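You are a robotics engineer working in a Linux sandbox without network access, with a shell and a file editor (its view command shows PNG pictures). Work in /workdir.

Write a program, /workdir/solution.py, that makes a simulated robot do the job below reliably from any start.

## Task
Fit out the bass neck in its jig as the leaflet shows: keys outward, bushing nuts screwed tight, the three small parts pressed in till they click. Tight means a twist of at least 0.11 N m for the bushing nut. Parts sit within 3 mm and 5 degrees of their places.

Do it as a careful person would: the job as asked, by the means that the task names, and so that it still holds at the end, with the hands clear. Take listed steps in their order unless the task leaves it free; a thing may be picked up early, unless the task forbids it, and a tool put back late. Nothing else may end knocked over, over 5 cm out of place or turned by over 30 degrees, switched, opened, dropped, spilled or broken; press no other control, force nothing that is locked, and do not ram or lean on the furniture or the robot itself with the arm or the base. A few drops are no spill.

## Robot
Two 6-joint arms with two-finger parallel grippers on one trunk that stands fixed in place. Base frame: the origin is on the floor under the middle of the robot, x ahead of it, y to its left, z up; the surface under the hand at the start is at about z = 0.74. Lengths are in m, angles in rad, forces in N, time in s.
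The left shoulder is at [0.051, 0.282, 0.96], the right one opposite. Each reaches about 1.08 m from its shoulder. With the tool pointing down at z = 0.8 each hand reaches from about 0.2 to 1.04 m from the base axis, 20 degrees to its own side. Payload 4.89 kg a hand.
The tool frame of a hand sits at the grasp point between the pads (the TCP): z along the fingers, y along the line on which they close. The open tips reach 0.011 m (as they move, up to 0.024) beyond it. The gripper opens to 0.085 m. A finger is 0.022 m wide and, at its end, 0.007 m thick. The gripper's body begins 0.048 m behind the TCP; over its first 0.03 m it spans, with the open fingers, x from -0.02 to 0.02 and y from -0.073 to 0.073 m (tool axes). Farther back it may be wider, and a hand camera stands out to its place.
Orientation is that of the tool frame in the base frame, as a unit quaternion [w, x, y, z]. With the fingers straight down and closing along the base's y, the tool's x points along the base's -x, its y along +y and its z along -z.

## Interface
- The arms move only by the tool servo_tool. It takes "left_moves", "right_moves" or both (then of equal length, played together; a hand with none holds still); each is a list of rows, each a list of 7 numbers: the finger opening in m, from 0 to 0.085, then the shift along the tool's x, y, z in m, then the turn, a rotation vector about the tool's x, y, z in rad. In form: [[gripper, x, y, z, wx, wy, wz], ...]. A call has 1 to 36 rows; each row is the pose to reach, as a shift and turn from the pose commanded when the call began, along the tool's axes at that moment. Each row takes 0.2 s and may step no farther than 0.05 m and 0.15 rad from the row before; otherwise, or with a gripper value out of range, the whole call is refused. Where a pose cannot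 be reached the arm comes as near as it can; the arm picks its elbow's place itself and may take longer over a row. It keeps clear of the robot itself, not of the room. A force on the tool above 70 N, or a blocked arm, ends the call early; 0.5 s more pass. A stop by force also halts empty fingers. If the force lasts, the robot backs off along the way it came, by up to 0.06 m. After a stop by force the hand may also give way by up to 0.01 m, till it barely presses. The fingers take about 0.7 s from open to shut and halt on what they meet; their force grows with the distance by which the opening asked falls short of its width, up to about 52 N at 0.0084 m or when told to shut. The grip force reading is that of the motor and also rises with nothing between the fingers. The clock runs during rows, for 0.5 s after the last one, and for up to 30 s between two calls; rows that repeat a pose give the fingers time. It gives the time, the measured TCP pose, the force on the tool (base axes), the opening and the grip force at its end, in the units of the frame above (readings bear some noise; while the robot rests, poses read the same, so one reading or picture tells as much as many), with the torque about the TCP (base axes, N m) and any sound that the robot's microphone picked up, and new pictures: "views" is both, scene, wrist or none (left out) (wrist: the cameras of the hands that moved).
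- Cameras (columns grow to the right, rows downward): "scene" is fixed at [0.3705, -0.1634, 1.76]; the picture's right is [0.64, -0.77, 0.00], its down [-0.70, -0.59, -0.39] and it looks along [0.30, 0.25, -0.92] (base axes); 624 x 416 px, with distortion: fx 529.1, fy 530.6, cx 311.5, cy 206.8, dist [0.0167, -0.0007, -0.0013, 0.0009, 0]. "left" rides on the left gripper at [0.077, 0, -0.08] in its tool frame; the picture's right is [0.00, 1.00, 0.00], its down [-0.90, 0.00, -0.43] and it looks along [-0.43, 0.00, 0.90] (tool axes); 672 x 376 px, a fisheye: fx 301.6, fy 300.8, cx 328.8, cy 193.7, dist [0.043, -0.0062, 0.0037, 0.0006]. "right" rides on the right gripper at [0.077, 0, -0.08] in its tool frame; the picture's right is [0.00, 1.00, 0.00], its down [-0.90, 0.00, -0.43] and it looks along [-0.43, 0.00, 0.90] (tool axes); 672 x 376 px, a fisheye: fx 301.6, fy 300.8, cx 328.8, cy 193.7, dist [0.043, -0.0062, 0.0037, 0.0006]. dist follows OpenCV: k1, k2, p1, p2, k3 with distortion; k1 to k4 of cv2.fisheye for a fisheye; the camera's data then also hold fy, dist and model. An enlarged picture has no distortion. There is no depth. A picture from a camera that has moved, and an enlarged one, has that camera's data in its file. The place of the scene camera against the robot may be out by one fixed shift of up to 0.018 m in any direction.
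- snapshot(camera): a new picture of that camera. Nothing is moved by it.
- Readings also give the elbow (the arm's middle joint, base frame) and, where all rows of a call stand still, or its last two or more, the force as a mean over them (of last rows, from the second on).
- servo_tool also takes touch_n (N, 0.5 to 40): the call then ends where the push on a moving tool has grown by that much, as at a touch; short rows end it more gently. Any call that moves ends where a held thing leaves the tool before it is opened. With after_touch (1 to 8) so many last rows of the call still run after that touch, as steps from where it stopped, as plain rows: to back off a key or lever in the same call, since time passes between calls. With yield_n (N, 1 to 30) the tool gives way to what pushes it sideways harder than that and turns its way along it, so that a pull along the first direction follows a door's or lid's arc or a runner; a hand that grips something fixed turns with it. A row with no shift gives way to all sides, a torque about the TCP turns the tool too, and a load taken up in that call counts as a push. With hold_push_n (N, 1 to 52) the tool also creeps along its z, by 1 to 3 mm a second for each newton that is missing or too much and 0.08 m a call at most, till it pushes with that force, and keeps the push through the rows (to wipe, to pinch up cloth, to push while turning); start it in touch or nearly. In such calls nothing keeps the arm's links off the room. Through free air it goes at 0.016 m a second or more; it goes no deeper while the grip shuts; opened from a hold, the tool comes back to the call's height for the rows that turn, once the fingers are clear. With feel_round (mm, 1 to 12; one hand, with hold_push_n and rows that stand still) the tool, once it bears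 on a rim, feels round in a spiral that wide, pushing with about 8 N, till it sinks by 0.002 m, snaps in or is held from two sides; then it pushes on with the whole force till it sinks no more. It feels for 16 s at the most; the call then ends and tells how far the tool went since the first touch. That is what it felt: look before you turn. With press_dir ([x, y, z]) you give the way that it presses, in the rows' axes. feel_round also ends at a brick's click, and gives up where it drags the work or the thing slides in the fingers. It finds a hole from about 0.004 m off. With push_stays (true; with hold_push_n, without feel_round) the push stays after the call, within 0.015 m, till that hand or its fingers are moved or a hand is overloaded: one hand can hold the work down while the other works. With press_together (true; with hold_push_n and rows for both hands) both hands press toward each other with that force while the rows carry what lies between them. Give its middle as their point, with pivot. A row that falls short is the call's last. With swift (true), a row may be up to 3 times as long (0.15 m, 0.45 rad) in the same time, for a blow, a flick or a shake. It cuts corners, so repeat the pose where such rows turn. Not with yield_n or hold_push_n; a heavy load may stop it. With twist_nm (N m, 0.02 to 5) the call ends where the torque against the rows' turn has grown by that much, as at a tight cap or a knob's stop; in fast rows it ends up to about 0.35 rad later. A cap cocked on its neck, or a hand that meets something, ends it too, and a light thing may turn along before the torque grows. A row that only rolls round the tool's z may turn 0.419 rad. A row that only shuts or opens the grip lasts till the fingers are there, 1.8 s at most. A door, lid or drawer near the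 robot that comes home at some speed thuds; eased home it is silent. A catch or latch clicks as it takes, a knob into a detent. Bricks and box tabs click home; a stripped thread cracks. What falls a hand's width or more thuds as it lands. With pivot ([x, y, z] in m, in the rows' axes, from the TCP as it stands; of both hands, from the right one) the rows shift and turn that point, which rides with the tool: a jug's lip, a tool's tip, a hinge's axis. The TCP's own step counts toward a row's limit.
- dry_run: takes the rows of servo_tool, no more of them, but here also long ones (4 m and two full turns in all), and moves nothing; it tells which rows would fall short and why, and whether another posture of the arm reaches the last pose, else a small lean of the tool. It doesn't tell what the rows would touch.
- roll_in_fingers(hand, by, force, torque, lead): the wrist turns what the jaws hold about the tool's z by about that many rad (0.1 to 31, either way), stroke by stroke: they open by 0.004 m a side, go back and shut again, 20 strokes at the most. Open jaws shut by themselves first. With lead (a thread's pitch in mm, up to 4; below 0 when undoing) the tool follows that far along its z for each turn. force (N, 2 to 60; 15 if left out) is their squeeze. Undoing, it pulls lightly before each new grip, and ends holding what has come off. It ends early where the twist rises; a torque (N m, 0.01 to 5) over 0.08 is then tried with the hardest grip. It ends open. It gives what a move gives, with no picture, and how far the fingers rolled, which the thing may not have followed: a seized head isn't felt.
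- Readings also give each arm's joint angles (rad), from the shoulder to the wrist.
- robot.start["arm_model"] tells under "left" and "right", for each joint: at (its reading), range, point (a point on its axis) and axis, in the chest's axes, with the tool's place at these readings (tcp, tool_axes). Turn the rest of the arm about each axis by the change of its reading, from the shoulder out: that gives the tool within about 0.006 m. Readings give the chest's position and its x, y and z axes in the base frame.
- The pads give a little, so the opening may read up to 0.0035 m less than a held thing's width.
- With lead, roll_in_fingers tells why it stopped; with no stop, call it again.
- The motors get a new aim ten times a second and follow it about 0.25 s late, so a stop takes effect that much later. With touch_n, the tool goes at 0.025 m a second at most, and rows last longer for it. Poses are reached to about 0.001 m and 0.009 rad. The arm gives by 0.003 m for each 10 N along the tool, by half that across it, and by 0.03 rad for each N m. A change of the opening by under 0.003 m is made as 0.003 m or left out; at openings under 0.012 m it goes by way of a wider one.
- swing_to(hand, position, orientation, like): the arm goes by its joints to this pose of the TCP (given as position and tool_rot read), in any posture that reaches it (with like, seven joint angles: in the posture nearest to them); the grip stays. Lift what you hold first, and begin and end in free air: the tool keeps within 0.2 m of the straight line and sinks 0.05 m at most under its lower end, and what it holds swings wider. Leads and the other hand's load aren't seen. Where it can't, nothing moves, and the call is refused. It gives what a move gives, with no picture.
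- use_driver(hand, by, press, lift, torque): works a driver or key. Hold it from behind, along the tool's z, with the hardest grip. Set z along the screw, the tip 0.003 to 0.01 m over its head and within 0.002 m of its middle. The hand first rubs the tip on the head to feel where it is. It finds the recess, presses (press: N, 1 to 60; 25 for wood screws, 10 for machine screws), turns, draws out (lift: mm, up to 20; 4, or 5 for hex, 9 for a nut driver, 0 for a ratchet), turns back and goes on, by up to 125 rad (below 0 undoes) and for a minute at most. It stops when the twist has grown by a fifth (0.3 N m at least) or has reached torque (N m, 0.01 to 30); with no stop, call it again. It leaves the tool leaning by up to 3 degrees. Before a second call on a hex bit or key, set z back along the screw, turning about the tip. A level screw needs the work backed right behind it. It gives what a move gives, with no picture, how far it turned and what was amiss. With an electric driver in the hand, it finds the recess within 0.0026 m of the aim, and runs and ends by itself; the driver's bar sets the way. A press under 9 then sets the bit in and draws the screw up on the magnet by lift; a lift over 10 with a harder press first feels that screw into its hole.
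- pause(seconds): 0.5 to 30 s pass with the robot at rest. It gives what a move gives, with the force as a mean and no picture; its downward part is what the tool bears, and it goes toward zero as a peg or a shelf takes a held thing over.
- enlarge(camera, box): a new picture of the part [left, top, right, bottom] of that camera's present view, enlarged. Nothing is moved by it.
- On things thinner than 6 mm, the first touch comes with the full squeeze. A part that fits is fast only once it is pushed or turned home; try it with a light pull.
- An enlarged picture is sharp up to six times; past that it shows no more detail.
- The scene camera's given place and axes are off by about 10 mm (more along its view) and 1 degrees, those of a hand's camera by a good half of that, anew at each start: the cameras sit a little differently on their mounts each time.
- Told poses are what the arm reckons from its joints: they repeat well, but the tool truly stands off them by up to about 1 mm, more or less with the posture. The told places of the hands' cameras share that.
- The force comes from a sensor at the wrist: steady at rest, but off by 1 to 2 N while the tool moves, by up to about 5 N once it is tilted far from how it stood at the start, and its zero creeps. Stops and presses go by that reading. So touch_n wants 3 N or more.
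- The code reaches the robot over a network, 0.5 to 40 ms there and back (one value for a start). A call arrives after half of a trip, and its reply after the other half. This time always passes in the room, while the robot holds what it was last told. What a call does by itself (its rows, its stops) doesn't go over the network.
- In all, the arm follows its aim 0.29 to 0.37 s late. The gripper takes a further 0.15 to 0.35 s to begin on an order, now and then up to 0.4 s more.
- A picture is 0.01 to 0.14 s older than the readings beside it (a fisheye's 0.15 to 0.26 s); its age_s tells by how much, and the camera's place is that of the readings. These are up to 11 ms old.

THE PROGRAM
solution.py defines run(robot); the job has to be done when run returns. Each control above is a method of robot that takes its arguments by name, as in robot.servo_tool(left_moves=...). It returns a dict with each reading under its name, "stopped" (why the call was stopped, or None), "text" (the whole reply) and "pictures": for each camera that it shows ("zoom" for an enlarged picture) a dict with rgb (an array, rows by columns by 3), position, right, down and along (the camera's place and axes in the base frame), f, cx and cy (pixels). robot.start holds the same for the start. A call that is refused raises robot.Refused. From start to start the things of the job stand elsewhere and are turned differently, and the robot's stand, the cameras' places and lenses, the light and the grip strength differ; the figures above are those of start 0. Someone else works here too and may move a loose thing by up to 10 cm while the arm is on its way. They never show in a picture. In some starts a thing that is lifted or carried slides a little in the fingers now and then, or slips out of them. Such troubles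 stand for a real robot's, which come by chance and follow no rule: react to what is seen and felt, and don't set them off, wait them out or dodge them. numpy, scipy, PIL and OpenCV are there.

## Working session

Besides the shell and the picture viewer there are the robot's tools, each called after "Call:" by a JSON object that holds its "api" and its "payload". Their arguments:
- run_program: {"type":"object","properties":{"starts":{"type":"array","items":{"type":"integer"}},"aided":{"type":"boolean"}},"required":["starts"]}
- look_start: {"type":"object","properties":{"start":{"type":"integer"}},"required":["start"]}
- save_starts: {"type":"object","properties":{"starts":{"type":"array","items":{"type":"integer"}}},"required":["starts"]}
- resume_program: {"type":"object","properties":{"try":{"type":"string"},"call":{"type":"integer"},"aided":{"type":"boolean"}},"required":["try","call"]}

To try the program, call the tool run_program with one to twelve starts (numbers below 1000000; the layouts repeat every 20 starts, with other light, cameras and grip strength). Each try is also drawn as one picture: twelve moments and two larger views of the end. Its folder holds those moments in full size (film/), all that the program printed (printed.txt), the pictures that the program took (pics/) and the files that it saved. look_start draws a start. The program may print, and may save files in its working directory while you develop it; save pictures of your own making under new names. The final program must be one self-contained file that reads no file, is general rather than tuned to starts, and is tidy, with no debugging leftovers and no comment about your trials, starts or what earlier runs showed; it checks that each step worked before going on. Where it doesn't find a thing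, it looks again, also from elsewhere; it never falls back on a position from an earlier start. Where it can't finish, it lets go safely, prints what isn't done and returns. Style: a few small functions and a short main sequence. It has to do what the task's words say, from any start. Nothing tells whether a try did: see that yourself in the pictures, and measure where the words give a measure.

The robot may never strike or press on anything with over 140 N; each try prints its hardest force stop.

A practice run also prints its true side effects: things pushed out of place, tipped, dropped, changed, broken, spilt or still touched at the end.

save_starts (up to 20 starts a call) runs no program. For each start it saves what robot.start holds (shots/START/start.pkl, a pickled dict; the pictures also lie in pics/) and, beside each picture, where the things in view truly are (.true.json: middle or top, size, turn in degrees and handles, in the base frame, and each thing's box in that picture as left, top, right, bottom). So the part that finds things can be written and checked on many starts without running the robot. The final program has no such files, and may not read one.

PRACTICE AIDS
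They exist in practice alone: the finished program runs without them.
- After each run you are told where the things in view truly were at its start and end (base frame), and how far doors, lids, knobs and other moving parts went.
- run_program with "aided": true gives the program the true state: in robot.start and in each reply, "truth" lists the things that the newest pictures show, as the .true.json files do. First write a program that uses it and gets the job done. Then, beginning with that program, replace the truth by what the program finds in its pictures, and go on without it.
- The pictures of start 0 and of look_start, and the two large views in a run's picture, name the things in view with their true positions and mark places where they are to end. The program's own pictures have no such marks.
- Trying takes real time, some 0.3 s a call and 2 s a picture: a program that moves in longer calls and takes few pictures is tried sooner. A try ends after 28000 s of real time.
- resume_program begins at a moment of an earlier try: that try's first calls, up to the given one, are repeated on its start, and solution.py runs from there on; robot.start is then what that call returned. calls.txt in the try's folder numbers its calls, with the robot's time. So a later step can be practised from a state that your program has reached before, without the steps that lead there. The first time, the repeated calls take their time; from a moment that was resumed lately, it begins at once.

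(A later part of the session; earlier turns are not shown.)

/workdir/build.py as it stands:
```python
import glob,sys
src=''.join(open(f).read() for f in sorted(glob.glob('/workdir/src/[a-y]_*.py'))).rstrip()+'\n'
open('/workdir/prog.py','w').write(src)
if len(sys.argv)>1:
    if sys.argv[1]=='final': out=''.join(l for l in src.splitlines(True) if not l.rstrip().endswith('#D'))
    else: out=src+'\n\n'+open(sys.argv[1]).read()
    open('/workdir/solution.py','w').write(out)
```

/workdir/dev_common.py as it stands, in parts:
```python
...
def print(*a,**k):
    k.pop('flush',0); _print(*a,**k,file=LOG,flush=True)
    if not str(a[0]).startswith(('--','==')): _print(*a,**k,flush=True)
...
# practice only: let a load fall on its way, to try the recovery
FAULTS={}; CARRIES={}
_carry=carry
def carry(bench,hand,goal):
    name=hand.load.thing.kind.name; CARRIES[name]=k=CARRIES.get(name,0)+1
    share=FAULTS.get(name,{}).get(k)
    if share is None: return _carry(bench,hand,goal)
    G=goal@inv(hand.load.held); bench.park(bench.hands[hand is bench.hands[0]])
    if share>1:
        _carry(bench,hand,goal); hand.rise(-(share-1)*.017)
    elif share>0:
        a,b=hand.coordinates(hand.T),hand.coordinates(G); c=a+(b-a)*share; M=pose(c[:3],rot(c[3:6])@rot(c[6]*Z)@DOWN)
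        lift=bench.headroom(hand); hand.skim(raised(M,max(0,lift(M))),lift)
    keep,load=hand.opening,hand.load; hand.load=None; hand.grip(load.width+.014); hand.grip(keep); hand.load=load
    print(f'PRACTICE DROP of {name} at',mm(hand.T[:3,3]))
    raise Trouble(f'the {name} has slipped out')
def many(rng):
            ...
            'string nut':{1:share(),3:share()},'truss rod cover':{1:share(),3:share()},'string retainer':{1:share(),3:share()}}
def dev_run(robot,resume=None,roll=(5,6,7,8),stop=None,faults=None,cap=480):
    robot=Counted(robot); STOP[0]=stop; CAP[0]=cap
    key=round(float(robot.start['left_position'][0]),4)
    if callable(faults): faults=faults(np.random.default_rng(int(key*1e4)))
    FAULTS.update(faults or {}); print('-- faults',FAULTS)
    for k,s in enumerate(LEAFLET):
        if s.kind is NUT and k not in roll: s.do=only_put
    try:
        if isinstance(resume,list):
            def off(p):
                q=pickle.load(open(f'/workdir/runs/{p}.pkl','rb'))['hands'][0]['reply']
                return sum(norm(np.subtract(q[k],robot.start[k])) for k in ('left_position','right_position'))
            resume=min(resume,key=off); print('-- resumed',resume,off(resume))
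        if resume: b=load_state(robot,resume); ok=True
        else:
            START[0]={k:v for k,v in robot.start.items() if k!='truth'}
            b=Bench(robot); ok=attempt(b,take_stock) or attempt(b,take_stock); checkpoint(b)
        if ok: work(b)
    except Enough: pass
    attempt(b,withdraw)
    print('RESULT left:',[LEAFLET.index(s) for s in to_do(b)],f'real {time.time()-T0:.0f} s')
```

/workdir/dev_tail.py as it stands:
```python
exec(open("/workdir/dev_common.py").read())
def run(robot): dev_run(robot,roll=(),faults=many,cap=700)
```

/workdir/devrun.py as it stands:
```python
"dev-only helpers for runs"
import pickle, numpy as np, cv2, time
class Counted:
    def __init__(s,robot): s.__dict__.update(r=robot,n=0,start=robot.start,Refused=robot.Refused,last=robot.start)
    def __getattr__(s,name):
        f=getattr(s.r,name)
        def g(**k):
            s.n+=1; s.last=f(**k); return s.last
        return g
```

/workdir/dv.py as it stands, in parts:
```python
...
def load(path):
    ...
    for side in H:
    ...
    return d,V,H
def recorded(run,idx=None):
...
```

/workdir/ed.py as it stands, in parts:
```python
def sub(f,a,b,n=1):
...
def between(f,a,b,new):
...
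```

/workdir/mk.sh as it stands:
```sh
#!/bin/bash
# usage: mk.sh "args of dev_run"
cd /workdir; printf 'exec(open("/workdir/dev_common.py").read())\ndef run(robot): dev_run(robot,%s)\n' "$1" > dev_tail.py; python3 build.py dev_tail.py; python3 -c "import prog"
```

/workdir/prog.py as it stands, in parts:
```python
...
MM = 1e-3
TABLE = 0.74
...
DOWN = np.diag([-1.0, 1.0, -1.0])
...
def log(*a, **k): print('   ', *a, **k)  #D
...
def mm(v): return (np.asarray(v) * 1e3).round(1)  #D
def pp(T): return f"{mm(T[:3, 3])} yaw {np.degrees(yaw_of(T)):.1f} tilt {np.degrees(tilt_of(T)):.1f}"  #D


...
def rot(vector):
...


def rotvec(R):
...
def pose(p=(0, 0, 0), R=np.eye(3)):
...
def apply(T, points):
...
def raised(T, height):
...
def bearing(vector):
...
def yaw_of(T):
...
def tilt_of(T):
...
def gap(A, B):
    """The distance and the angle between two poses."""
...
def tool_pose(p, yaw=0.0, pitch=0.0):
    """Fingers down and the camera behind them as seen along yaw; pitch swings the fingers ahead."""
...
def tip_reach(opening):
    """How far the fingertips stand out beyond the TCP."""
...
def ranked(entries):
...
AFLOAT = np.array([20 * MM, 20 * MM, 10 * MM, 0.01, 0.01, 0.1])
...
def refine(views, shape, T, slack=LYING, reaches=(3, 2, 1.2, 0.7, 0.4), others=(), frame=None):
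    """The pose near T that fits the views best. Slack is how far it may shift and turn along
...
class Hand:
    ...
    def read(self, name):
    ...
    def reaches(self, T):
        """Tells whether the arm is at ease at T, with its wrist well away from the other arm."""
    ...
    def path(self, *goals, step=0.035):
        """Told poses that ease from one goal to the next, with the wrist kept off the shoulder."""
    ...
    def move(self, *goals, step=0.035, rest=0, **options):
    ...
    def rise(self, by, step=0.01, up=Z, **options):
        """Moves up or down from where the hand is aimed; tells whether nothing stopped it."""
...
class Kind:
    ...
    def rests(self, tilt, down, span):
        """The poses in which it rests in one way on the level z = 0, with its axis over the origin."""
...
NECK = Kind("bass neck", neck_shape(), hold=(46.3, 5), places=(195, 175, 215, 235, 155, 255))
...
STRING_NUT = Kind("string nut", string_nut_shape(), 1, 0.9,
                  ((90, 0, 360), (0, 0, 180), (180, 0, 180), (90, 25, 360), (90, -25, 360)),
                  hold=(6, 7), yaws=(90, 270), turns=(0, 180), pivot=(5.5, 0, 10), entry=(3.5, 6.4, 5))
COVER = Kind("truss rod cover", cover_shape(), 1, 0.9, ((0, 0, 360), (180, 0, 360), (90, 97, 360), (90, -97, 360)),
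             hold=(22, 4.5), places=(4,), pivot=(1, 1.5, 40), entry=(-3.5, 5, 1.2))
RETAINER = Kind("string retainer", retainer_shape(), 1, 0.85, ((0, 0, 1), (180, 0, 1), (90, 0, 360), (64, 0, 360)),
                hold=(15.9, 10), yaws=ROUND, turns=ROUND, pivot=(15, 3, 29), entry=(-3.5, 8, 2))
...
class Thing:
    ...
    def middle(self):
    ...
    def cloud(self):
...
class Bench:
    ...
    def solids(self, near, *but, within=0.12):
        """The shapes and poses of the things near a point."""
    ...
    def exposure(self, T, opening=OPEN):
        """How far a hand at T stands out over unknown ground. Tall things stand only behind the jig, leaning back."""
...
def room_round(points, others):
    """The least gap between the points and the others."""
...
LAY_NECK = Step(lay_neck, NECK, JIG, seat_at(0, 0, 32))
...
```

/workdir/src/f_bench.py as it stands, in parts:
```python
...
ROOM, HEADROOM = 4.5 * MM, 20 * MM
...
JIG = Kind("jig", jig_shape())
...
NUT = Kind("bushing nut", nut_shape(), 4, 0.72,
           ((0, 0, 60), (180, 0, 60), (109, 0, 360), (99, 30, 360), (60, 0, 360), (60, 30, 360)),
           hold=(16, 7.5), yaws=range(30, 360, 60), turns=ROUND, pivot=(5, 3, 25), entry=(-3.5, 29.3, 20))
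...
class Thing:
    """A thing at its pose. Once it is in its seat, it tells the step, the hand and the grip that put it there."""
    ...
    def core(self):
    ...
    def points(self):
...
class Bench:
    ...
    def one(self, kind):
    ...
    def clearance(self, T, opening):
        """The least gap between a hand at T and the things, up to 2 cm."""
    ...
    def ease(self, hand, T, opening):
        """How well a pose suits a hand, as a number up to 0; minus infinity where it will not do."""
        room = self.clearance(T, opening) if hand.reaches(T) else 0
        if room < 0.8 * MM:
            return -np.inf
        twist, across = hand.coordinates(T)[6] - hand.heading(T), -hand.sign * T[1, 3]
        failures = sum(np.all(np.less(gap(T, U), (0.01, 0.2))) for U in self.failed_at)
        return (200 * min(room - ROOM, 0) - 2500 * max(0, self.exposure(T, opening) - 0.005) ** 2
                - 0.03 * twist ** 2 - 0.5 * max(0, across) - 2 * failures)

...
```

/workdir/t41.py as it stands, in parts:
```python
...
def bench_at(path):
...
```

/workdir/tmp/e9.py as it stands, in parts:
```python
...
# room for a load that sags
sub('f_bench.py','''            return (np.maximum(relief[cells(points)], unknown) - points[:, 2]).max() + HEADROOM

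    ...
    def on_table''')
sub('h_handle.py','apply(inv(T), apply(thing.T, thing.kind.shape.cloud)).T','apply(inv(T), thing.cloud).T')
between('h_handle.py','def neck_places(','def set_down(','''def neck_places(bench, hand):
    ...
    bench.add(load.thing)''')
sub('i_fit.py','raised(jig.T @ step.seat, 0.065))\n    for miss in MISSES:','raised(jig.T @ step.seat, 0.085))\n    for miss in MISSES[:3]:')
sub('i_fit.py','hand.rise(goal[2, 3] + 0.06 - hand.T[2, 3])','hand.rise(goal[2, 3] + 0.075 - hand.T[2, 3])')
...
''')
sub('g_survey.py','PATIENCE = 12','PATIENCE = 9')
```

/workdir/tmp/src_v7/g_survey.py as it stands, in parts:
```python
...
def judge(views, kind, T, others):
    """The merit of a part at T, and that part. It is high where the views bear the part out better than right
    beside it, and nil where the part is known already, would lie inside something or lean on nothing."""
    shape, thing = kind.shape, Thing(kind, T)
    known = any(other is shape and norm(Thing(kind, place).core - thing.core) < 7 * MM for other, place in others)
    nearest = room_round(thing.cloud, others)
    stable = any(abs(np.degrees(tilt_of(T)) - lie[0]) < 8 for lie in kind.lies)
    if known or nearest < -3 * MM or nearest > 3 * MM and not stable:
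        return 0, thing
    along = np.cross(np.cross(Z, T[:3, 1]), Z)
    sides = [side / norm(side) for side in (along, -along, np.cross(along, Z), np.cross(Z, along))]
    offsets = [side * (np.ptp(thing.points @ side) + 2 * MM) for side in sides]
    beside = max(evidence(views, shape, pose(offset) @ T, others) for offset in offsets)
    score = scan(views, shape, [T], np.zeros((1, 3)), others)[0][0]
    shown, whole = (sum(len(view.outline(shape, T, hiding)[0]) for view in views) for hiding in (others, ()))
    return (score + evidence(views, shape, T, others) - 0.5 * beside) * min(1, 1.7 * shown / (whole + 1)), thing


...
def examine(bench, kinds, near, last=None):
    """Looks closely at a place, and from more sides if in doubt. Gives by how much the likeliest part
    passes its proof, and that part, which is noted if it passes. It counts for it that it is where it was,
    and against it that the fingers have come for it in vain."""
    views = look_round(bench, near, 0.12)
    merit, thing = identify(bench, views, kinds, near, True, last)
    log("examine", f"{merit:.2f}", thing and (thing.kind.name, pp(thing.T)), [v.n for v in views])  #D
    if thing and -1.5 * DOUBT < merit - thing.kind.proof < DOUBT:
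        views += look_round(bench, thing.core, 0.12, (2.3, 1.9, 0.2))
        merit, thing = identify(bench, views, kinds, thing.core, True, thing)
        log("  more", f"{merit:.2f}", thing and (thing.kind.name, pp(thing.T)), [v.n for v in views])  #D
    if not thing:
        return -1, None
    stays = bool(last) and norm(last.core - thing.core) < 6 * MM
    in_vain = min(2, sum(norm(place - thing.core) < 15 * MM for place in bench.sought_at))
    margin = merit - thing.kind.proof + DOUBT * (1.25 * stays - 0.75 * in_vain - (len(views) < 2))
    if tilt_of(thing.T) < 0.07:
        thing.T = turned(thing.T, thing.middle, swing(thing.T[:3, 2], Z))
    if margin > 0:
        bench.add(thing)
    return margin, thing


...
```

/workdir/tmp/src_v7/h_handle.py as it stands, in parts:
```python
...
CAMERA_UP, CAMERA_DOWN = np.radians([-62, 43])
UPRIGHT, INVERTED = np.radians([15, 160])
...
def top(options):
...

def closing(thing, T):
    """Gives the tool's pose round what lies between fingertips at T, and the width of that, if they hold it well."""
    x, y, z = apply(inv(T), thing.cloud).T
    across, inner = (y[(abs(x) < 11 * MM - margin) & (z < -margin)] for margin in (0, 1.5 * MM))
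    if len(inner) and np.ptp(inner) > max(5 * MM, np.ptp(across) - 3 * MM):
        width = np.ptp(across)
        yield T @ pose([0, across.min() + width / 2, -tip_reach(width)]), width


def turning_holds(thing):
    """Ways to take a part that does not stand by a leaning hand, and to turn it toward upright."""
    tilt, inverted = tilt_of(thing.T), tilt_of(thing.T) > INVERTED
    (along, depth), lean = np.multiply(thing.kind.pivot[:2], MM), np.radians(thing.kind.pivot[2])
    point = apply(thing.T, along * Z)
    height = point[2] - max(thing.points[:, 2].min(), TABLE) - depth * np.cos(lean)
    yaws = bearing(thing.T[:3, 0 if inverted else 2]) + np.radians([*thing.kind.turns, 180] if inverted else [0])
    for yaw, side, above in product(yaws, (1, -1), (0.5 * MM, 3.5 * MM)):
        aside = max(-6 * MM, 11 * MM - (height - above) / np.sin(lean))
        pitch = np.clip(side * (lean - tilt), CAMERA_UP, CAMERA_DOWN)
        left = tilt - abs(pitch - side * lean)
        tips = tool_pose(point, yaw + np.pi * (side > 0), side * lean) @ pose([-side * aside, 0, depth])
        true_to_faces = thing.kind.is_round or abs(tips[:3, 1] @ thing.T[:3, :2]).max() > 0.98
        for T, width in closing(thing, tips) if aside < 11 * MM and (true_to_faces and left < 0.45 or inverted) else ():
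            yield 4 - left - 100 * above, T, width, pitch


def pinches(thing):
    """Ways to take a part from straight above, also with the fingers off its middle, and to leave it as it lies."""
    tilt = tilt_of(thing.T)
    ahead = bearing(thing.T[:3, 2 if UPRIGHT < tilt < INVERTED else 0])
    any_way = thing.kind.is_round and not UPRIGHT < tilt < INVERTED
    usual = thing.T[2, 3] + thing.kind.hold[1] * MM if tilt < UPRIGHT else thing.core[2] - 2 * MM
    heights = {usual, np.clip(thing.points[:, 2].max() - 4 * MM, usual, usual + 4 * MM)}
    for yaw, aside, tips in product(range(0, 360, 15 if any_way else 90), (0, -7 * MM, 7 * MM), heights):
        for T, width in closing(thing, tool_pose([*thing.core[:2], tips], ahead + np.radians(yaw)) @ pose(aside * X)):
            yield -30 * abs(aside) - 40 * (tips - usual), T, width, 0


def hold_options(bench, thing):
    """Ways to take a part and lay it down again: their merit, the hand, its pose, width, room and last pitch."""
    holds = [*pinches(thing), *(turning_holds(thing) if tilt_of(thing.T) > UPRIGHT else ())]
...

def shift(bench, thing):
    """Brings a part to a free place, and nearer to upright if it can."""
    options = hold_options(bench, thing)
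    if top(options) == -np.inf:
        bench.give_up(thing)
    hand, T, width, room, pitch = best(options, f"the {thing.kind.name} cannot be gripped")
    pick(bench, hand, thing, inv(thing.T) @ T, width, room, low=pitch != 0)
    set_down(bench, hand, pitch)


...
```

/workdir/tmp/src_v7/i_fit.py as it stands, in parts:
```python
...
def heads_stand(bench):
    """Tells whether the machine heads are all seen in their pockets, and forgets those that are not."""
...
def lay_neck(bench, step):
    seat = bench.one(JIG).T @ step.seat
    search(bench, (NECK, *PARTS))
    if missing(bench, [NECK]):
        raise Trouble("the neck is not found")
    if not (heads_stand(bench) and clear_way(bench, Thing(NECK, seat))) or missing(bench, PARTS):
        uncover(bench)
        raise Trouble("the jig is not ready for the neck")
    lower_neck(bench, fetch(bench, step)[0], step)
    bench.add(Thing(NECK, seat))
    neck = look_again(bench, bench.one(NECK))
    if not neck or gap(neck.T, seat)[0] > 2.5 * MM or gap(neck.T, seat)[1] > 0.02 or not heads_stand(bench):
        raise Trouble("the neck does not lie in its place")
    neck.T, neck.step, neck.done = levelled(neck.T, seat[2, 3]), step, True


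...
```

```bash
cd /workdir && python3 - <<'E'
from ed import *
between('h_handle.py','def closing(','def shift(','''def closing(thing, T):
    """Gives the merit of a hold with the fingertips at T, the tool's pose round what lies between them, and
    the width of that. What widens toward the tips would be squeezed out."""
    x, y, z = apply(inv(T), thing.cloud).T
    across, upper, inner = (y[(abs(x) < 11 * MM - side) & (z < -end)] for side, end in np.tri(3, 2, -1)[:, ::-1] * 1.5 * MM)
    if len(inner) and np.ptp(inner) > max(5 * MM, np.ptp(across) - 3 * MM):
        width = np.ptp(across)
        yield 2 * (np.ptp(upper) - width) / MM, T @ pose([0, across.min() + width / 2, -tip_reach(width)]), width


def turning_holds(thing):
    """Ways to take a part that does not stand by a leaning hand, and to turn it toward upright."""
    tilt, inverted = tilt_of(thing.T), tilt_of(thing.T) > INVERTED
    (along, depth), lean = np.multiply(thing.kind.pivot[:2], MM), np.radians(thing.kind.pivot[2])
    point = apply(thing.T, along * Z)
    height = point[2] - max(thing.points[:, 2].min(), TABLE) - depth * np.cos(lean)
    yaws = bearing(thing.T[:3, 0 if inverted else 2]) + np.radians([*thing.kind.turns, 180] if inverted else [0])
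    for yaw, side, above in product(yaws, (1, -1), (0.5 * MM, 3.5 * MM)):
        aside = max(-6 * MM, 11 * MM - (height - above) / np.sin(lean))
        pitch = np.clip(side * (lean - tilt), CAMERA_UP, CAMERA_DOWN)
        left = tilt - abs(pitch - side * lean)
        tips = tool_pose(point, yaw + np.pi * (side > 0), side * lean) @ pose([-side * aside, 0, depth])
        true_to_faces = thing.kind.is_round or abs(tips[:3, 1] @ thing.T[:3, :2]).max() > 0.98
        if aside < 11 * MM and (true_to_faces and left < 0.45 or inverted):
            yield from ((4 - left - 100 * above, T, width, pitch) for _, T, width in closing(thing, tips))


def pinches(thing, ahead):
    """Ways to take a part from straight above and to leave it as it lies. Where there is little room,
    the fingers may stand off its middle, and at a yaw counted from ahead rather than square to it."""
    tilt = tilt_of(thing.T)
    own = bearing(thing.T[:3, 2 if UPRIGHT < tilt < INVERTED else 0])
    any_way = thing.kind.is_round and not UPRIGHT < tilt < INVERTED
    yaws = np.r_[own + np.radians(range(0, 360, 90)), ahead + np.radians(range(0, 360, 15))]
    usual = thing.T[2, 3] + thing.kind.hold[1] * MM if tilt < UPRIGHT else thing.core[2] - 3 * MM
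    heights = {usual, np.clip(thing.points[:, 2].max() - 4 * MM, usual, usual + 4 * MM)}
    for yaw, aside, tips in product(yaws, np.linspace(-7 * MM, 7 * MM, 5), heights):
        askew = abs(np.sin(2 * (yaw - own))) * (not any_way)
        for worth, T, width in closing(thing, tool_pose([*thing.core[:2], tips], yaw) @ pose(aside * X)):
            yield worth - askew - 30 * abs(aside) - 40 * (tips - usual), T, width, 0


def hold_options(bench, thing):
    """Ways to take a part and lay it down again: their merit, the hand, its pose, width, room and last pitch."""
    holds = [*pinches(thing, yaw_of(bench.one(JIG).T)), *(turning_holds(thing) if tilt_of(thing.T) > UPRIGHT else ())]
    options = []
    for (worth, T, width, pitch), hand, room in product(ranked(holds), bench.hands, (ROOM, 2.5 * MM)):
        if worth > top(options):
            options.append((worth + bench.ease(hand, T, width + 2 * room), hand, T, width, room, pitch))
    return options


''')
sub('h_handle.py','''    across, upper, inner = (y[(abs(x) < 11 * MM - side) & (z < -end)] for side, end in np.tri(3, 2, -1)[:, ::-1] * 1.5 * MM)
''','''    across, upper, inner = (y[(abs(x) < side * MM) & (z < -end * MM)] for side, end in ((11, 0), (11, 1.5), (9.5, 1.5)))
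''')
sub('f_bench.py','''        room = self.clearance(T, opening) if hand.reaches(T) else 0
        if room < 0.8 * MM:
''','''        room = self.clearance(T, opening)
        if room < 0.8 * MM or not hand.reaches(T):
''')
sub('g_survey.py','0.75 * in_vain','0.5 * in_vain')
sub('g_survey.py','''    if known or nearest < -3 * MM or nearest > 3 * MM and not stable:
''','''    if known or nearest < (-7 if tilt_of(T) < 0.1 else -3) * MM or nearest > 3 * MM and not stable:
''')
E
python3 build.py; cat exd.py | head -30; cat > t49.py <<'E'
from t41 import *
for st,T in (('035_start101/state12',pose([.6584,.1794,.7528],rot(np.radians(-35.3)*Z)@rot(np.radians(109.5)*Y))),('035_start119/state10',pose([.5992,.1925,.7528],rot(np.radians(-81.8)*Z)@rot(np.radians(109)*Y)))):
    b=bench_at(st); t=Thing(NUT,T); t0=time.time(); O=hold_options(b,t); print(st,len(O),f'{time.time()-t0:.1f}s',mm(t.core))
    for o in ranked(O)[:5]: print('  ',round(o[0],2),o[1].side,pp(o[2]@pose(tip_reach(o[3])*Z,DOWN)),mm(o[3]),mm(o[4]),round(o[5],2))
E
python3 t49.py
```

```text
"examine cases from logs"
from dv import *
import re,os
def parse(p):
    m=re.match(r"\[(.*)\] yaw (\S+) tilt (\S+)",p); return np.array(m[1].split(),float)*MM,np.radians(float(m[2])),float(m[3])
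def cases(run):
    f=f'runs/{run}/log.txt'; f=f if os.path.exists(f) else f'runs/{run}/printed.txt'
    b=Bench.__new__(Bench); b.hands=[]; b.things=[]; b.ground=np.array([[0,.2],[0,-.2]]); s=int(run.split('start')[1])
    if os.path.exists(f'runs/{run}/state00.pkl'): J=pickle.load(open(f'runs/{run}/state00.pkl','rb'))['things'][0][1]
    else:
        T=pickle.load(open('tmp/cals.pkl','rb'))[20+s%20]['right'][1]; J=pose([*T[:2,3],TABLE],rot(yaw_of(T)*Z)); R=pickle.load(open(f'runs/{run}/views.pkl','rb'))
        J=refine(recorded(run,[i for i in range(len(R)) if R[i]['span']==.33]),JIG.shape,J)
    b.things=[Thing(JIG,J)]
    for l in open(f):
        if m:=re.search(r'big ([a-z ]+) ([\d.]+) (.*)',l):
            p,y,_=parse(m[3])
            if float(m[2])>.55: b.things=b.things+[Thing(NECK if 'neck' in m[1] else BOARD,pose(p,rot(y*Z)))]
        if 'neck in' in l: b.things=[t for t in b.things if t.kind is not NECK]+[Thing(NECK,J@LEAFLET[4].seat)]
        if m:=re.search(r"examine ([\d.]+) \('([a-z ]+)', '(.*)'\) \[(.*)\]",l):
            yield b,float(m[1]),SMALL[m[2]],parse(m[3]),[int(x) for x in m[4].split(',')]
035_start101/state12 712 2.6s [664.32 175.21 750.23]
   -1.8 left [664.81 175.2  747.23] yaw -90.11 tilt 0.00 21.55 4.5 0
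   -1.8 left [664.81 175.2  747.23] yaw -90.11 tilt 0.00 21.55 2.5 0
   -1.83 left [664.81 175.2  747.23] yaw 89.89 tilt 0.00 21.55 4.5 0
   -1.83 left [664.81 175.2  747.23] yaw 89.89 tilt 0.00 21.55 2.5 0
   -1.86 right [664.81 175.2  747.23] yaw 89.89 tilt 0.00 21.55 4.5 0
035_start119/state10 96 0.4s [600.24 185.29 750.29]
   -0.42 left [600.74 181.83 747.29] yaw -81.80 tilt 0.00 21.9 4.5 0
   -0.45 left [599.88 181.79 747.29] yaw -90.02 tilt 0.00 21.8 4.5 0
   -0.45 left [599.88 181.79 747.29] yaw -90.02 tilt 0.00 21.8 2.5 0
   -0.48 left [599.88 181.79 747.29] yaw 89.98 tilt 0.00 21.8 4.5 0
   -0.48 left [599.88 181.79 747.29] yaw 89.98 tilt 0.00 21.8 2.5 0
```

```bash
cd /workdir && ls runs/*/state0[5-9].pkl | wc -l && cat > t50.py <<'E'
from t41 import *
import glob,collections
rng=np.random.default_rng(int(sys.argv[1]))
S={}
for f in sorted(glob.glob('runs/0[23]*/state*.pkl')):
    try: d=pickle.load(open(f,'rb'))
    except Exception: continue
    if any(t[0]=='bass neck' and t[2]==4 for t in d['things']) and any(t[0]=='parts board' for t in d['things']): S.setdefault(int(f.split('/')[1].split('start')[1])%20,f[5:-4])
print(S)
def drop(b,kind):
    J=b.one(JIG).T
    while True:
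        p=apply(J,[rng.uniform(-.11,.25),rng.uniform(-.125,.125),0]); lie=kind.lies[rng.integers(len(kind.lies))]
        R=kind.rests(*lie)[0]; R=pose(R=rot(rng.uniform(0,6.3)*Z))@R
        for h in (0,.012,.024,.0462):
            T=pose([*p[:2],TABLE+h])@R; t=Thing(kind,T); oth=b.solids(t.middle)
            under=h==0 or room_round(np.array([[*t.middle[:2],TABLE+h-.001]]),oth)<0
            if under and room_round(t.cloud+.0005*Z,oth)>0:
                if room_round(t.cloud[t.cloud[:,2]>TABLE+h+.004],oth)<.003 or rng.random()<.2: return t
C=collections.Counter(); t0=time.time(); bad=[]
while time.time()-t0<250:
    lay=list(S)[rng.integers(len(S))]; b=bench_at(S[lay]); kind=[NUT,NUT,NUT,RETAINER,COVER,STRING_NUT][rng.integers(6)]
    t=drop(b,kind); m=top(hold_options(b,t)); C[kind.name,'none' if m==-np.inf else 'poor' if m<-1.2 else 'ok']+=1
    if m<-1.2: print(lay,kind.name,f'{m:.1f}',mm(apply(inv(b.one(JIG).T),t.core)),round(np.degrees(tilt_of(t.T))),flush=True); bad.append((S[lay],kind.name,t.T,m))
print(sorted(C.items())); pickle.dump(bad,open(f'tmp/bad{sys.argv[1]}.pkl','wb'))
E
(python3 t50.py 1 > tmp/o1 & python3 t50.py 2 > tmp/o2; wait); cat tmp/o1 tmp/o2 | sort -k2,3 | cut -c1-420 | head -120
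```

```text
140
{0: '022_start0/state05', 1: '022_start1/state05', 16: '023_start16/state05', 18: '023_start18/state05', 2: '023_start2/state05', 4: '023_start4/state05', 11: '024_start11/state08', 12: '024_start12/state06', 19: '024_start19/state05', 3: '024_start3/state08', 6: '027_start46/state05', 7: '027_start47/state06', 8: '027_start48/state05', 13: '027_start53/state05', 15: '028_start55/state07', 17: '028_start57/state07'}
{0: '022_start0/state05', 1: '022_start1/state05', 16: '023_start16/state05', 18: '023_start18/state05', 2: '023_start2/state05', 4: '023_start4/state05', 11: '024_start11/state08', 12: '024_start12/state06', 19: '024_start19/state05', 3: '024_start3/state08', 6: '027_start46/state05', 7: '027_start47/state06', 8: '027_start48/state05', 13: '027_start53/state05', 15: '028_start55/state07', 17: '028_start57/state07'}
0 bushing nut -1.2 [ 48.9  116.85  11.03] 60
0 bushing nut -4.5 [73.36 58.27 11.03] 60
0 bushing nut -inf [122.32  19.25  22.47] 99
0 bushing nut -inf [156.4   21.88  23.03] 60
0 bushing nut -inf [167.5  -18.95  23.03] 60
1 bushing nut -1.4 [-78.31 -87.32  10.08] 109
1 bushing nut -1.5 [-75.25  -0.85  11.03] 60
1 bushing nut -1.7 [247.32 -56.94  11.03] 60
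11 bushing nut -1.5 [-86.99  73.25  11.03] 60
11 bushing nut -1.7 [207.63 -55.28  11.03] 60
11 bushing nut -2.0 [-89.95  -6.98  10.08] 109
11 bushing nut -inf [123.45 -16.17  22.08] 109
11 bushing nut -inf [153.88 -15.32  23.03] 60
12 bushing nut -inf [178.12  16.97  23.03] 60
12 bushing nut -inf [202.27  22.14  23.03] 60
12 bushing nut -inf [204.8  -20.31  22.47] 99
13 bushing nut -1.2 [-74.51 -83.11  11.03] 60
13 bushing nut -4.8 [ 74.85 -59.82  11.03] 60
13 bushing nut -inf [ 78.01 -34.01  22.08] 109
15 bushing nut -inf [ 77.02 -30.87  22.08] 109
15 bushing nut -inf [133.12 -19.6   23.03] 60
15 bushing nut -inf [143.29  26.89  22.47] 99
15 bushing nut -inf [166.08 -10.25  19.7 ] 180
15 bushing nut -inf [167.66  22.31  22.47] 99
15 bushing nut -inf [196.92 -24.24  22.08] 109
16 bushing nut -1.7 [86.21 37.38 23.03] 60
16 bushing nut -inf [-73.75  61.51  11.03] 60
16 bushing nut -inf [149.39 -19.28  19.7 ] 0
16 bushing nut -inf [232.19  17.15  19.7 ] 0
17 bushing nut -1.3 [136.82 -50.98  11.03] 60
17 bushing nut -2.3 [111.25  28.93  22.08] 109
17 bushing nut -inf [136.93 -17.58  19.7 ] 180
17 bushing nut -inf [167.73 -15.16  22.08] 109
18 bushing nut -inf [135.79 -18.83  22.08] 109
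18 bushing nut -inf [208.92 -20.51  23.03] 60
18 bushing nut -inf [219.27 -15.55  19.7 ] 180
19 bushing nut -1.2 [ 14.53 -55.77  35.03] 60
19 bushing nut -1.3 [  7.02 104.28  11.03] 60
19 bushing nut -1.4 [72.9  59.89 10.47] 99
19 bushing nut -inf [219.89  19.21  22.08] 109
2 bushing nut -1.2 [ 27.17 107.93  11.03] 60
2 bushing nut -inf [-105.53   78.44    7.7 ] 180
2 bushing nut -inf [116.98  21.84  23.03] 60
2 bushing nut -inf [96.81 29.32 22.47] 99
3 bushing nut -2.2 [-88.25  -9.5   11.03] 60
3 bushing nut -inf [-75.75  67.57   7.7 ] 0
3 bushing nut -inf [247.19 -18.79  22.08] 109
4 bushing nut -1.6 [-78.6  -86.48  11.03] 60
4 bushing nut -inf [126.46 -21.22  23.03] 60
4 bushing nut -inf [171.76  -1.48  19.7 ] 180
4 bushing nut -inf [182.34 -17.29  23.03] 60
4 bushing nut -inf [85.84 25.81 22.08] 109
6 bushing nut -1.3 [-89.89 -28.6   11.03] 60
6 bushing nut -1.7 [-89.85 -28.68  10.08] 109
6 bushing nut -1.7 [93.47 33.35 23.03] 60
6 bushing nut -inf [121.95  -8.05  19.7 ] 0
6 bushing nut -inf [199.92  20.37  22.47] 99
7 bushing nut -1.4 [  21.7  -105.49   11.03] 60
7 bushing nut -2.3 [149.65  52.59  11.03] 60
7 bushing nut -2.4 [-77.26  43.31  11.03] 60
7 bushing nut -inf [-76.25  23.17  10.08] 109
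7 bushing nut -inf [131.53  21.76  23.03] 60
7 bushing nut -inf [177.98 -17.68  23.03] 60
8 bushing nut -1.2 [115.89 -33.05  23.03] 60
8 bushing nut -1.5 [-74.36  77.81  10.08] 109
8 bushing nut -inf [184.06  16.77  19.7 ] 0
8 bushing nut -inf [230.6  -18.85  23.03] 60
[(('bushing nut', 'none'), 19), (('bushing nut', 'ok'), 125), (('bushing nut', 'poor'), 16), (('string nut', 'none'), 9), (('string nut', 'ok'), 39), (('string nut', 'poor'), 3), (('string retainer', 'none'), 28), (('string retainer', 'ok'), 33), (('string retainer', 'poor'), 4), (('truss rod cover', 'none'), 10), (('truss rod cover', 'ok'), 53), (('truss rod cover', 'poor'), 5)]
[(('bushing nut', 'none'), 21), (('bushing nut', 'ok'), 161), (('bushing nut', 'poor'), 11), (('string nut', 'none'), 14), (('string nut', 'ok'), 50), (('string nut', 'poor'), 1), (('string retainer', 'none'), 20), (('string retainer', 'ok'), 38), (('string retainer', 'poor'), 3), (('truss rod cover', 'none'), 8), (('truss rod cover', 'ok'), 47), (('truss rod cover', 'poor'), 3)]
0 string nut -inf [204.17 -25.82  15.  ] 90
1 string nut -7.2 [-80.13 -65.5   11.6 ] 90
11 string nut -inf [126.24  16.81  23.6 ] 90
11 string nut -inf [145.86 -48.25  11.6 ] 90
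11 string nut -inf [168.62  47.    11.6 ] 90
12 string nut -inf [ 86.63 -36.02  15.  ] 90
12 string nut -inf [228.73 -23.01  17.5 ] 0
13 string nut -inf [223.   25.7  17.5] 0
15 string nut -5.0 [83.85 62.03 11.6 ] 90
16 string nut -7.4 [ -26.12 -111.81   11.6 ] 90
16 string nut -inf [153.69  20.06  23.6 ] 90
17 string nut -inf [224.34 -53.28  11.6 ] 90
18 string nut -inf [214.05  -0.41  17.5 ] 180
18 string nut -inf [89.09 47.93 11.6 ] 90
19 string nut -inf [-28.41  47.26  35.6 ] 90
19 string nut -inf [158.05  26.9   15.  ] 90
3 string nut -inf [-48.1  -4.5  27. ] 90
3 string nut -inf [-70.34  50.09  11.6 ] 90
3 string nut -inf [119.32 -10.2   17.5 ] 180
4 string nut -6.2 [-83.09  51.79  11.6 ] 90
6 string nut -inf [128.02  56.47  11.6 ] 90
6 string nut -inf [219.94 -19.46  23.6 ] 90
6 string nut -inf [226.86 -30.36  23.6 ] 90
7 string nut -inf [ 79.64 -62.05  11.6 ] 90
7 string nut -inf [ 87.98 -16.6   23.6 ] 90
8 string nut -inf [236.33  -4.22  17.5 ] 0
8 string nut -inf [88.82 17.07 17.5 ] 180
0 string retainer -inf [186.94  29.21  21.5 ] 180
0 string retainer -inf [237.65 -16.13  21.5 ] 180
0 string retainer -inf [247.36  -4.16  21.5 ] 180
1 string retainer -inf [ 77.65 -27.19  21.5 ] 0
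1 string retainer -inf [112.66  -3.38  21.5 ] 0
11 string retainer -2.2 [-89.17   2.39   6.05] 64
11 string retainer -inf [142.39  -0.57  18.05] 64
11 string retainer -inf [157.94  -4.2   21.5 ] 0
11 string retainer -inf [211.15   0.14  21.5 ] 0
11 string retainer -inf [223.7    5.07  21.5 ] 180
12 string retainer -inf [-101.23  -44.16    9.5 ] 180
12 string retainer -inf [165.39  22.84  21.5 ] 180
12 string retainer -inf [187.97 -22.7   18.05] 64
13 string retainer -1.2 [-41.31 -19.5   52.25] 64
13 string retainer -inf [143.17  26.88  19.95] 90
13 string retainer -inf [155.59  -5.08  21.5 ] 0
13 string retainer -inf [244.65   5.95  21.5 ] 180
15 string retainer -inf [ 91.26 -12.36  21.5 ] 180
16 string retainer -inf [ 48.81 -44.31  33.5 ] 180
16 string retainer -inf [143.4  -10.08  21.5 ] 180
17 string retainer -inf [  -4.93 -103.86    9.5 ] 180
17 string retainer -inf [102.55 -21.75  21.5 ] 180
```

```bash
cd /workdir && cat > t51.py <<'E'
from t41 import *
import glob
for f in sorted(glob.glob('runs/0[23]*/log.txt')):
    L=open(f).read().split('\n'); run=f.split('/')[1]
    if not os.path.exists(f'runs/{run}/state00.pkl'): continue
    J=pickle.load(open(f'runs/{run}/state00.pkl','rb'))['things'][0][1]; seat=J@LAY_NECK.seat
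    for a,l in zip(L,L[1:]+['']):
        pass
    for i,l in enumerate(L):
        if (m:=re.match(r' *neck ([\d.]+) .*\[([\d, ]+)\]$',l)) and any('neck in' in x for x in L[i-3:i]):
            try: V=recorded(run,[int(x) for x in m[2].split(',')])
            except Exception as e: print(run,e); continue
            T=refine(V,NECK.shape,seat,AFLOAT,(4,3,2,1,.6,.4),[]); D=inv(seat)@T
            print(run,m[1],mm(D[:3,3]),np.degrees(rotvec(D)).round(2),mm(norm(Thing(NECK,T).points-Thing(NECK,seat).points,axis=1).max()))
E
python3 t51.py
```

```text
023_start16 0.82 [-0.42  0.97  0.59] [-0.43 -0.03 -0.22] 1.6
023_start18 0.79 [-0.12  0.6   0.44] [ 0.54 -0.15 -0.03] 1.91
023_start2 0.76 [-0.2   1.12  0.23] [ 0.36 -0.17 -0.16] 1.74
023_start4 0.81 [-0.72  0.25  1.01] [ 0.13  0.02 -0.01] 1.34
024_start11 0.81 [-0.83 -0.21  0.83] [-0.98 -0.15 -0.09] 2.75
024_start12 0.82 [-0.5  -3.    7.89] [-0.53  0.9   0.28] 9.48
024_start12 0.83 [-0.39 -0.46  0.57] [ 0.46 -0.15  0.21] 2.31
024_start19 0.83 [-0.92 -0.88  0.82] [-0.34 -0.05  0.19] 1.78
024_start3 0.79 [-0.15  0.17  0.53] [ 0.72 -0.11  0.1 ] 1.94
027_start46 0.82 [-0.48  0.78  0.21] [ 0.52 -0.19  0.01] 2.17
027_start47 0.77 [-0.51  0.56  0.93] [ 0.68 -0.09 -0.08] 2.05
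027_start48 0.81 [-0.64  0.12  0.29] [ 0.19 -0.14  0.06] 1.73
027_start53 0.82 [0.03 0.11 0.25] [-1.01 -0.16 -0.1 ] 2.05
028_start55 0.78 [-0.43  0.49  0.95] [ 0.53 -0.1  -0.02] 2.07
028_start57 0.78 [0.57 1.45 0.14] [ 1.   -0.23 -0.23] 2.55
033_start101 0.79 [-0.18  1.07  0.98] [ 0.06 -0.06 -0.23] 1.62
033_start119 0.82 [-0.69  0.79  0.89] [-0.73 -0.09 -0.27] 2.46
035_start101 0.77 [-0.94  0.34  0.82] [ 1.21 -0.1  -0.01] 2.44
035_start101 0.76 [-1.08  0.5   0.77] [ 0.76 -0.1  -0.07] 2.21
035_start119 0.80 [-0.72  0.43  0.34] [ 0.58 -0.22  0.09] 2.69
```

```bash
cd /workdir && python3 - <<'E'
from ed import *
sub('i_fit.py','''    if not neck or gap(neck.T, seat)[0] > 2.5 * MM or gap(neck.T, seat)[1] > 0.02 or not heads_stand(bench):
''','''    if not neck or norm(neck.points - Thing(NECK, seat).points, axis=1).max() > 5 * MM or not heads_stand(bench):
''')
s=open('dev_common.py').read()
s=s.replace("""    if share>1:
""","""    if share<0:
        C=[tool_pose([x,y,TABLE+.075],np.radians(a),np.radians(p)) for p in (-115,-105,-95,-85) for x in (.45,.55,.65,.75) for y in (-.3,-.2,-.4) for a in range(0,360,15)]
        M=next(T for T in C if hand.reaches(T) and bench.clearance(T,.03)>.015 and bench.exposure(T,.03)<.05); print('-- tumble',pp(M))
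        hand.rise(.2); hand.move(raised(M,.2)); hand.move(M,touch_n=10,rest=2)
    elif share>1:
""")
s=s.replace("""    print(f'PRACTICE DROP""","""    if share<0: hand.rise(.2); hand.move(tool_pose(hand.T[:3,3],0))
    if share<0: hand.reply=dict(hand.reply); LOST[0]=M[:3,3]
    print(f'PRACTICE DROP""").replace("FAULTS={}; ","FAULTS={}; LOST=[None]; ")
s=s.replace("""def dev_run(""","""def flips(rng):
    F=many(rng); F['truss rod cover']={1:-1,4:float(rng.uniform(1,2))}; return F
def dev_run(""")
s=s.replace("    if share<0: hand.reply=dict(hand.reply); LOST[0]=M[:3,3]\n","")
open('dev_common.py','w').write(s)
E
./mk.sh "roll=(),faults=flips,cap=560"; cat > t52.py <<'E'
from t41 import *
for st in ('023_start18/state05','027_start47/state06'):
  b=bench_at(st)
  for hand in b.hands:
    C=[(tool_pose([x,y,TABLE+.075],np.radians(a),np.radians(p)),(x,y,a,p)) for p in (-115,-105,-95,-85) for x in (.45,.55,.65,.75) for y in (-.3,-.2,-.4) for a in range(0,360,15)]
    print(st,hand.side,next((q for T,q in C if hand.reaches(T) and b.clearance(T,.03)>.015 and b.exposure(T,.03)<.05),None))
E
python3 t52.py
```

```text
023_start18/state05 left None
023_start18/state05 right (0.45, -0.3, 90, -95)
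027_start47/state06 left None
027_start47/state06 right (0.45, -0.3, 330, -95)
```

```bash
cd /workdir && sed -i 's/for y in (-.3,-.2,-.4)/for y in (-.3,-.2,-.4,-.1,0,.1,.2,.3)/; s/for x in (.45,.55,.65,.75)/for x in (.4,.45,.55,.65,.75)/' dev_common.py t52.py && python3 t52.py && ./mk.sh "roll=(),faults=flips,cap=560"
```

```text
023_start18/state05 left (0.4, 0, 270, -95)
023_start18/state05 right (0.4, -0.3, 75, -95)
027_start47/state06 left (0.4, 0, 270, -95)
027_start47/state06 right (0.4, -0.3, 0, -95)
```

Call:
{"api": "run_program", "payload": {"starts": [38,47], "aided": true}}

```text
start 38: the program ran to its end; ended at 2304 s after 1192 calls; force stops 0; side effects: none; picture: runs/036_start38/film.png
truly, at the start (base frame, m): bass neck middle [0.652, -0.249, 0.752], turned 87.0 degrees; machine head middle [0.407, 0.027, 0.766], turned 170.0 degrees; machine head middle [0.417, -0.066, 0.766], turned -49.0 degrees; machine head middle [0.406, -0.432, 0.766], turned 101.0 degrees; machine head middle [0.313, -0.135, 0.766], turned -19.0 degrees; bushing nut middle [0.703, 0.211, 0.748], turned 98.0 degrees; bushing nut middle [0.677, 0.159, 0.748], turned 84.0 degrees; bushing nut middle [0.673, 0.273, 0.748], turned -89.0 degrees; bushing nut middle [0.425, 0.227, 0.748], turned -60.0 degrees; string nut middle [0.506, 0.002, 0.745], turned 172.0 degrees; truss rod cover middle [0.747, 0.092, 0.744], turned -79.0 degrees; string retainer middle [0.37, 0.261, 0.749], turned -122.0 degrees; orange t-shirt middle [0.628, -0.676, 0.776], its own corners (two of the hem, then the upper outer ends) [[0.549, -0.68, 0.745], [0.621, -0.672, 0.745], [0.677, -0.774, 0.745], [0.573, -0.599, 0.745]], the middle of its top edge [0.712,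 -0.699, 0.749], 21% lying open; parts board middle [0.545, 0.245, 0.749], turned -90.0 degrees; white tub middle [0.625, -0.685, 0.775], turned -90.0 degrees; sticker roll middle [0.405, -0.74, 0.814], turned -90.0 degrees
truly, at the end (base frame, m): bass neck middle [0.563, -0.088, 0.785], turned -90.0 degrees; machine head middle [0.611, 0.128, 0.784], turned -90.0 degrees; machine head middle [0.515, 0.128, 0.784], turned 90.0 degrees; machine head middle [0.515, 0.076, 0.784], turned 90.0 degrees; machine head middle [0.611, 0.075, 0.784], turned -90.0 degrees; bushing nut middle [0.588, 0.075, 0.795], turned 60.0 degrees; bushing nut middle [0.588, 0.128, 0.795], turned 89.0 degrees; bushing nut middle [0.538, 0.076, 0.795], turned 179.0 degrees; bushing nut middle [0.538, 0.128, 0.795], turned -60.0 degrees; string nut middle [0.563, -0.006, 0.796], turned -91.0 degrees; truss rod cover middle [0.563, 0.022, 0.786], turned -90.0 degrees; string retainer middle [0.563, 0.05, 0.789], turned -108.0 degrees; sticker roll middle [0.405, -0.74, 0.814], turned -90.0 degrees; clothes brush middle [0.315, -0.725, 0.818], turned -82.0 degrees; folded orange t-shirt middle [0.357, -0.727, 0.792], turned -90.0 degrees; folded orange t-shirt middle [0.37, -0.728, 0.771], turned -89.0 degrees
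Trouble: the machine head has slipped out
PRACTICE DROP of string nut at [421.1 -45.6 793.3]
Trouble: the string nut has slipped out
PRACTICE DROP of bushing nut at [647.7 151.2 822.7]
Trouble: the bushing nut has slipped out
PRACTICE DROP of bushing nut at [586.6 129.6 855.8]
Trouble: the bushing nut has slipped out
Trouble: the string nut has slipped out
PRACTICE DROP of string nut at [372.1  14.2 799. ]
Trouble: the string nut has slipped out
Trouble: the truss rod cover has slipped out
PRACTICE DROP of string retainer at [376.8 256.8 803.6]
Trouble: the string retainer has slipped out
RESULT left: [] real 1965 s

start 47: the program ran to its end; ended at 2485 s after 1330 calls; force stops 1, the hardest at 77 N; side effects: none; picture: runs/036_start47/film.png
truly, at the start (base frame, m): bass neck middle [0.727, -0.157, 0.752], turned -90.0 degrees; machine head middle [0.375, 0.108, 0.766], turned -171.0 degrees; machine head middle [0.346, 0.198, 0.766], turned -72.0 degrees; machine head middle [0.395, -0.147, 0.766], turned 36.0 degrees; machine head middle [0.502, -0.133, 0.766], turned -10.0 degrees; bushing nut middle [0.469, 0.419, 0.748], turned -26.0 degrees; bushing nut middle [0.435, 0.154, 0.748], turned 115.0 degrees; bushing nut middle [0.375, 0.311, 0.748], turned -154.0 degrees; bushing nut middle [0.636, 0.394, 0.76], turned 12.0 degrees; string nut middle [0.756, 0.194, 0.743], turned 50.0 degrees; truss rod cover middle [0.643, 0.023, 0.744], turned 177.0 degrees; string retainer middle [0.401, 0.358, 0.749], turned 103.0 degrees; parts board middle [0.557, 0.339, 0.749], turned -88.0 degrees
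truly, at the end (base frame, m): bass neck middle [0.561, 0.011, 0.785], turned -90.0 degrees; machine head middle [0.514, 0.228, 0.784], turned 90.0 degrees; machine head middle [0.61, 0.227, 0.784], turned -91.0 degrees; machine head middle [0.514, 0.176, 0.784], turned 90.0 degrees; machine head middle [0.61, 0.176, 0.784], turned -90.0 degrees; bushing nut middle [0.537, 0.176, 0.795], turned -30.0 degrees; bushing nut middle [0.587, 0.228, 0.795], turned 150.0 degrees; bushing nut middle [0.537, 0.228, 0.795], turned -150.0 degrees; bushing nut middle [0.587, 0.176, 0.795], turned 30.0 degrees; string nut middle [0.561, 0.093, 0.796], turned 90.0 degrees; truss rod cover middle [0.417, 0.055, 0.744], turned -39.0 degrees; string retainer middle [0.401, 0.358, 0.749], turned 103.0 degrees; sticker roll middle [0.405, -0.64, 0.814], turned -90.0 degrees; clothes brush middle [0.315, -0.625, 0.818], turned -82.0 degrees; folded orange t-shirt middle [0.357, -0.627, 0.792], turned -90.0 degrees; bass body middle [0.586, 0.627, 0.767], turned -90.0 degrees
Trouble: the bushing nut is not in the hand
PRACTICE DROP of bushing nut at [585.5 173.4 846.9]
Trouble: the bushing nut has slipped out
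PRACTICE DROP of bushing nut at [515.6 245.9 866.5]
Trouble: the bushing nut has slipped out
PRACTICE DROP of bushing nut at [394.  248.5 800.5]
Trouble: the bushing nut has slipped out
PRACTICE DROP of string nut at [430.8  59.1 788.8]
Trouble: the string nut has slipped out
PRACTICE DROP of string nut at [421.7  32.1 775.4]
Trouble: the string nut has slipped out
PRACTICE DROP of truss rod cover at [ 399.3 -299.5 1015.9]
Trouble: the truss rod cover has slipped out
Trouble: the truss rod cover does not meet the rim
Trouble: the truss rod cover is not in the hand
PRACTICE DROP of truss rod cover at [560.4 113.7 826.9]
Trouble: the truss rod cover has slipped out
Trouble: the truss rod cover does not meet the rim
Trouble: the truss rod cover sits askew in the fingers
Trouble: the truss rod cover sits askew in the fingers
Trouble: the truss rod cover sits askew in the fingers
Trouble: the truss rod cover sits askew in the fingers
Trouble: the truss rod cover sits askew in the fingers
Trouble: the truss rod cover has slipped out
RESULT left: [10, 11] real 2085 s
```

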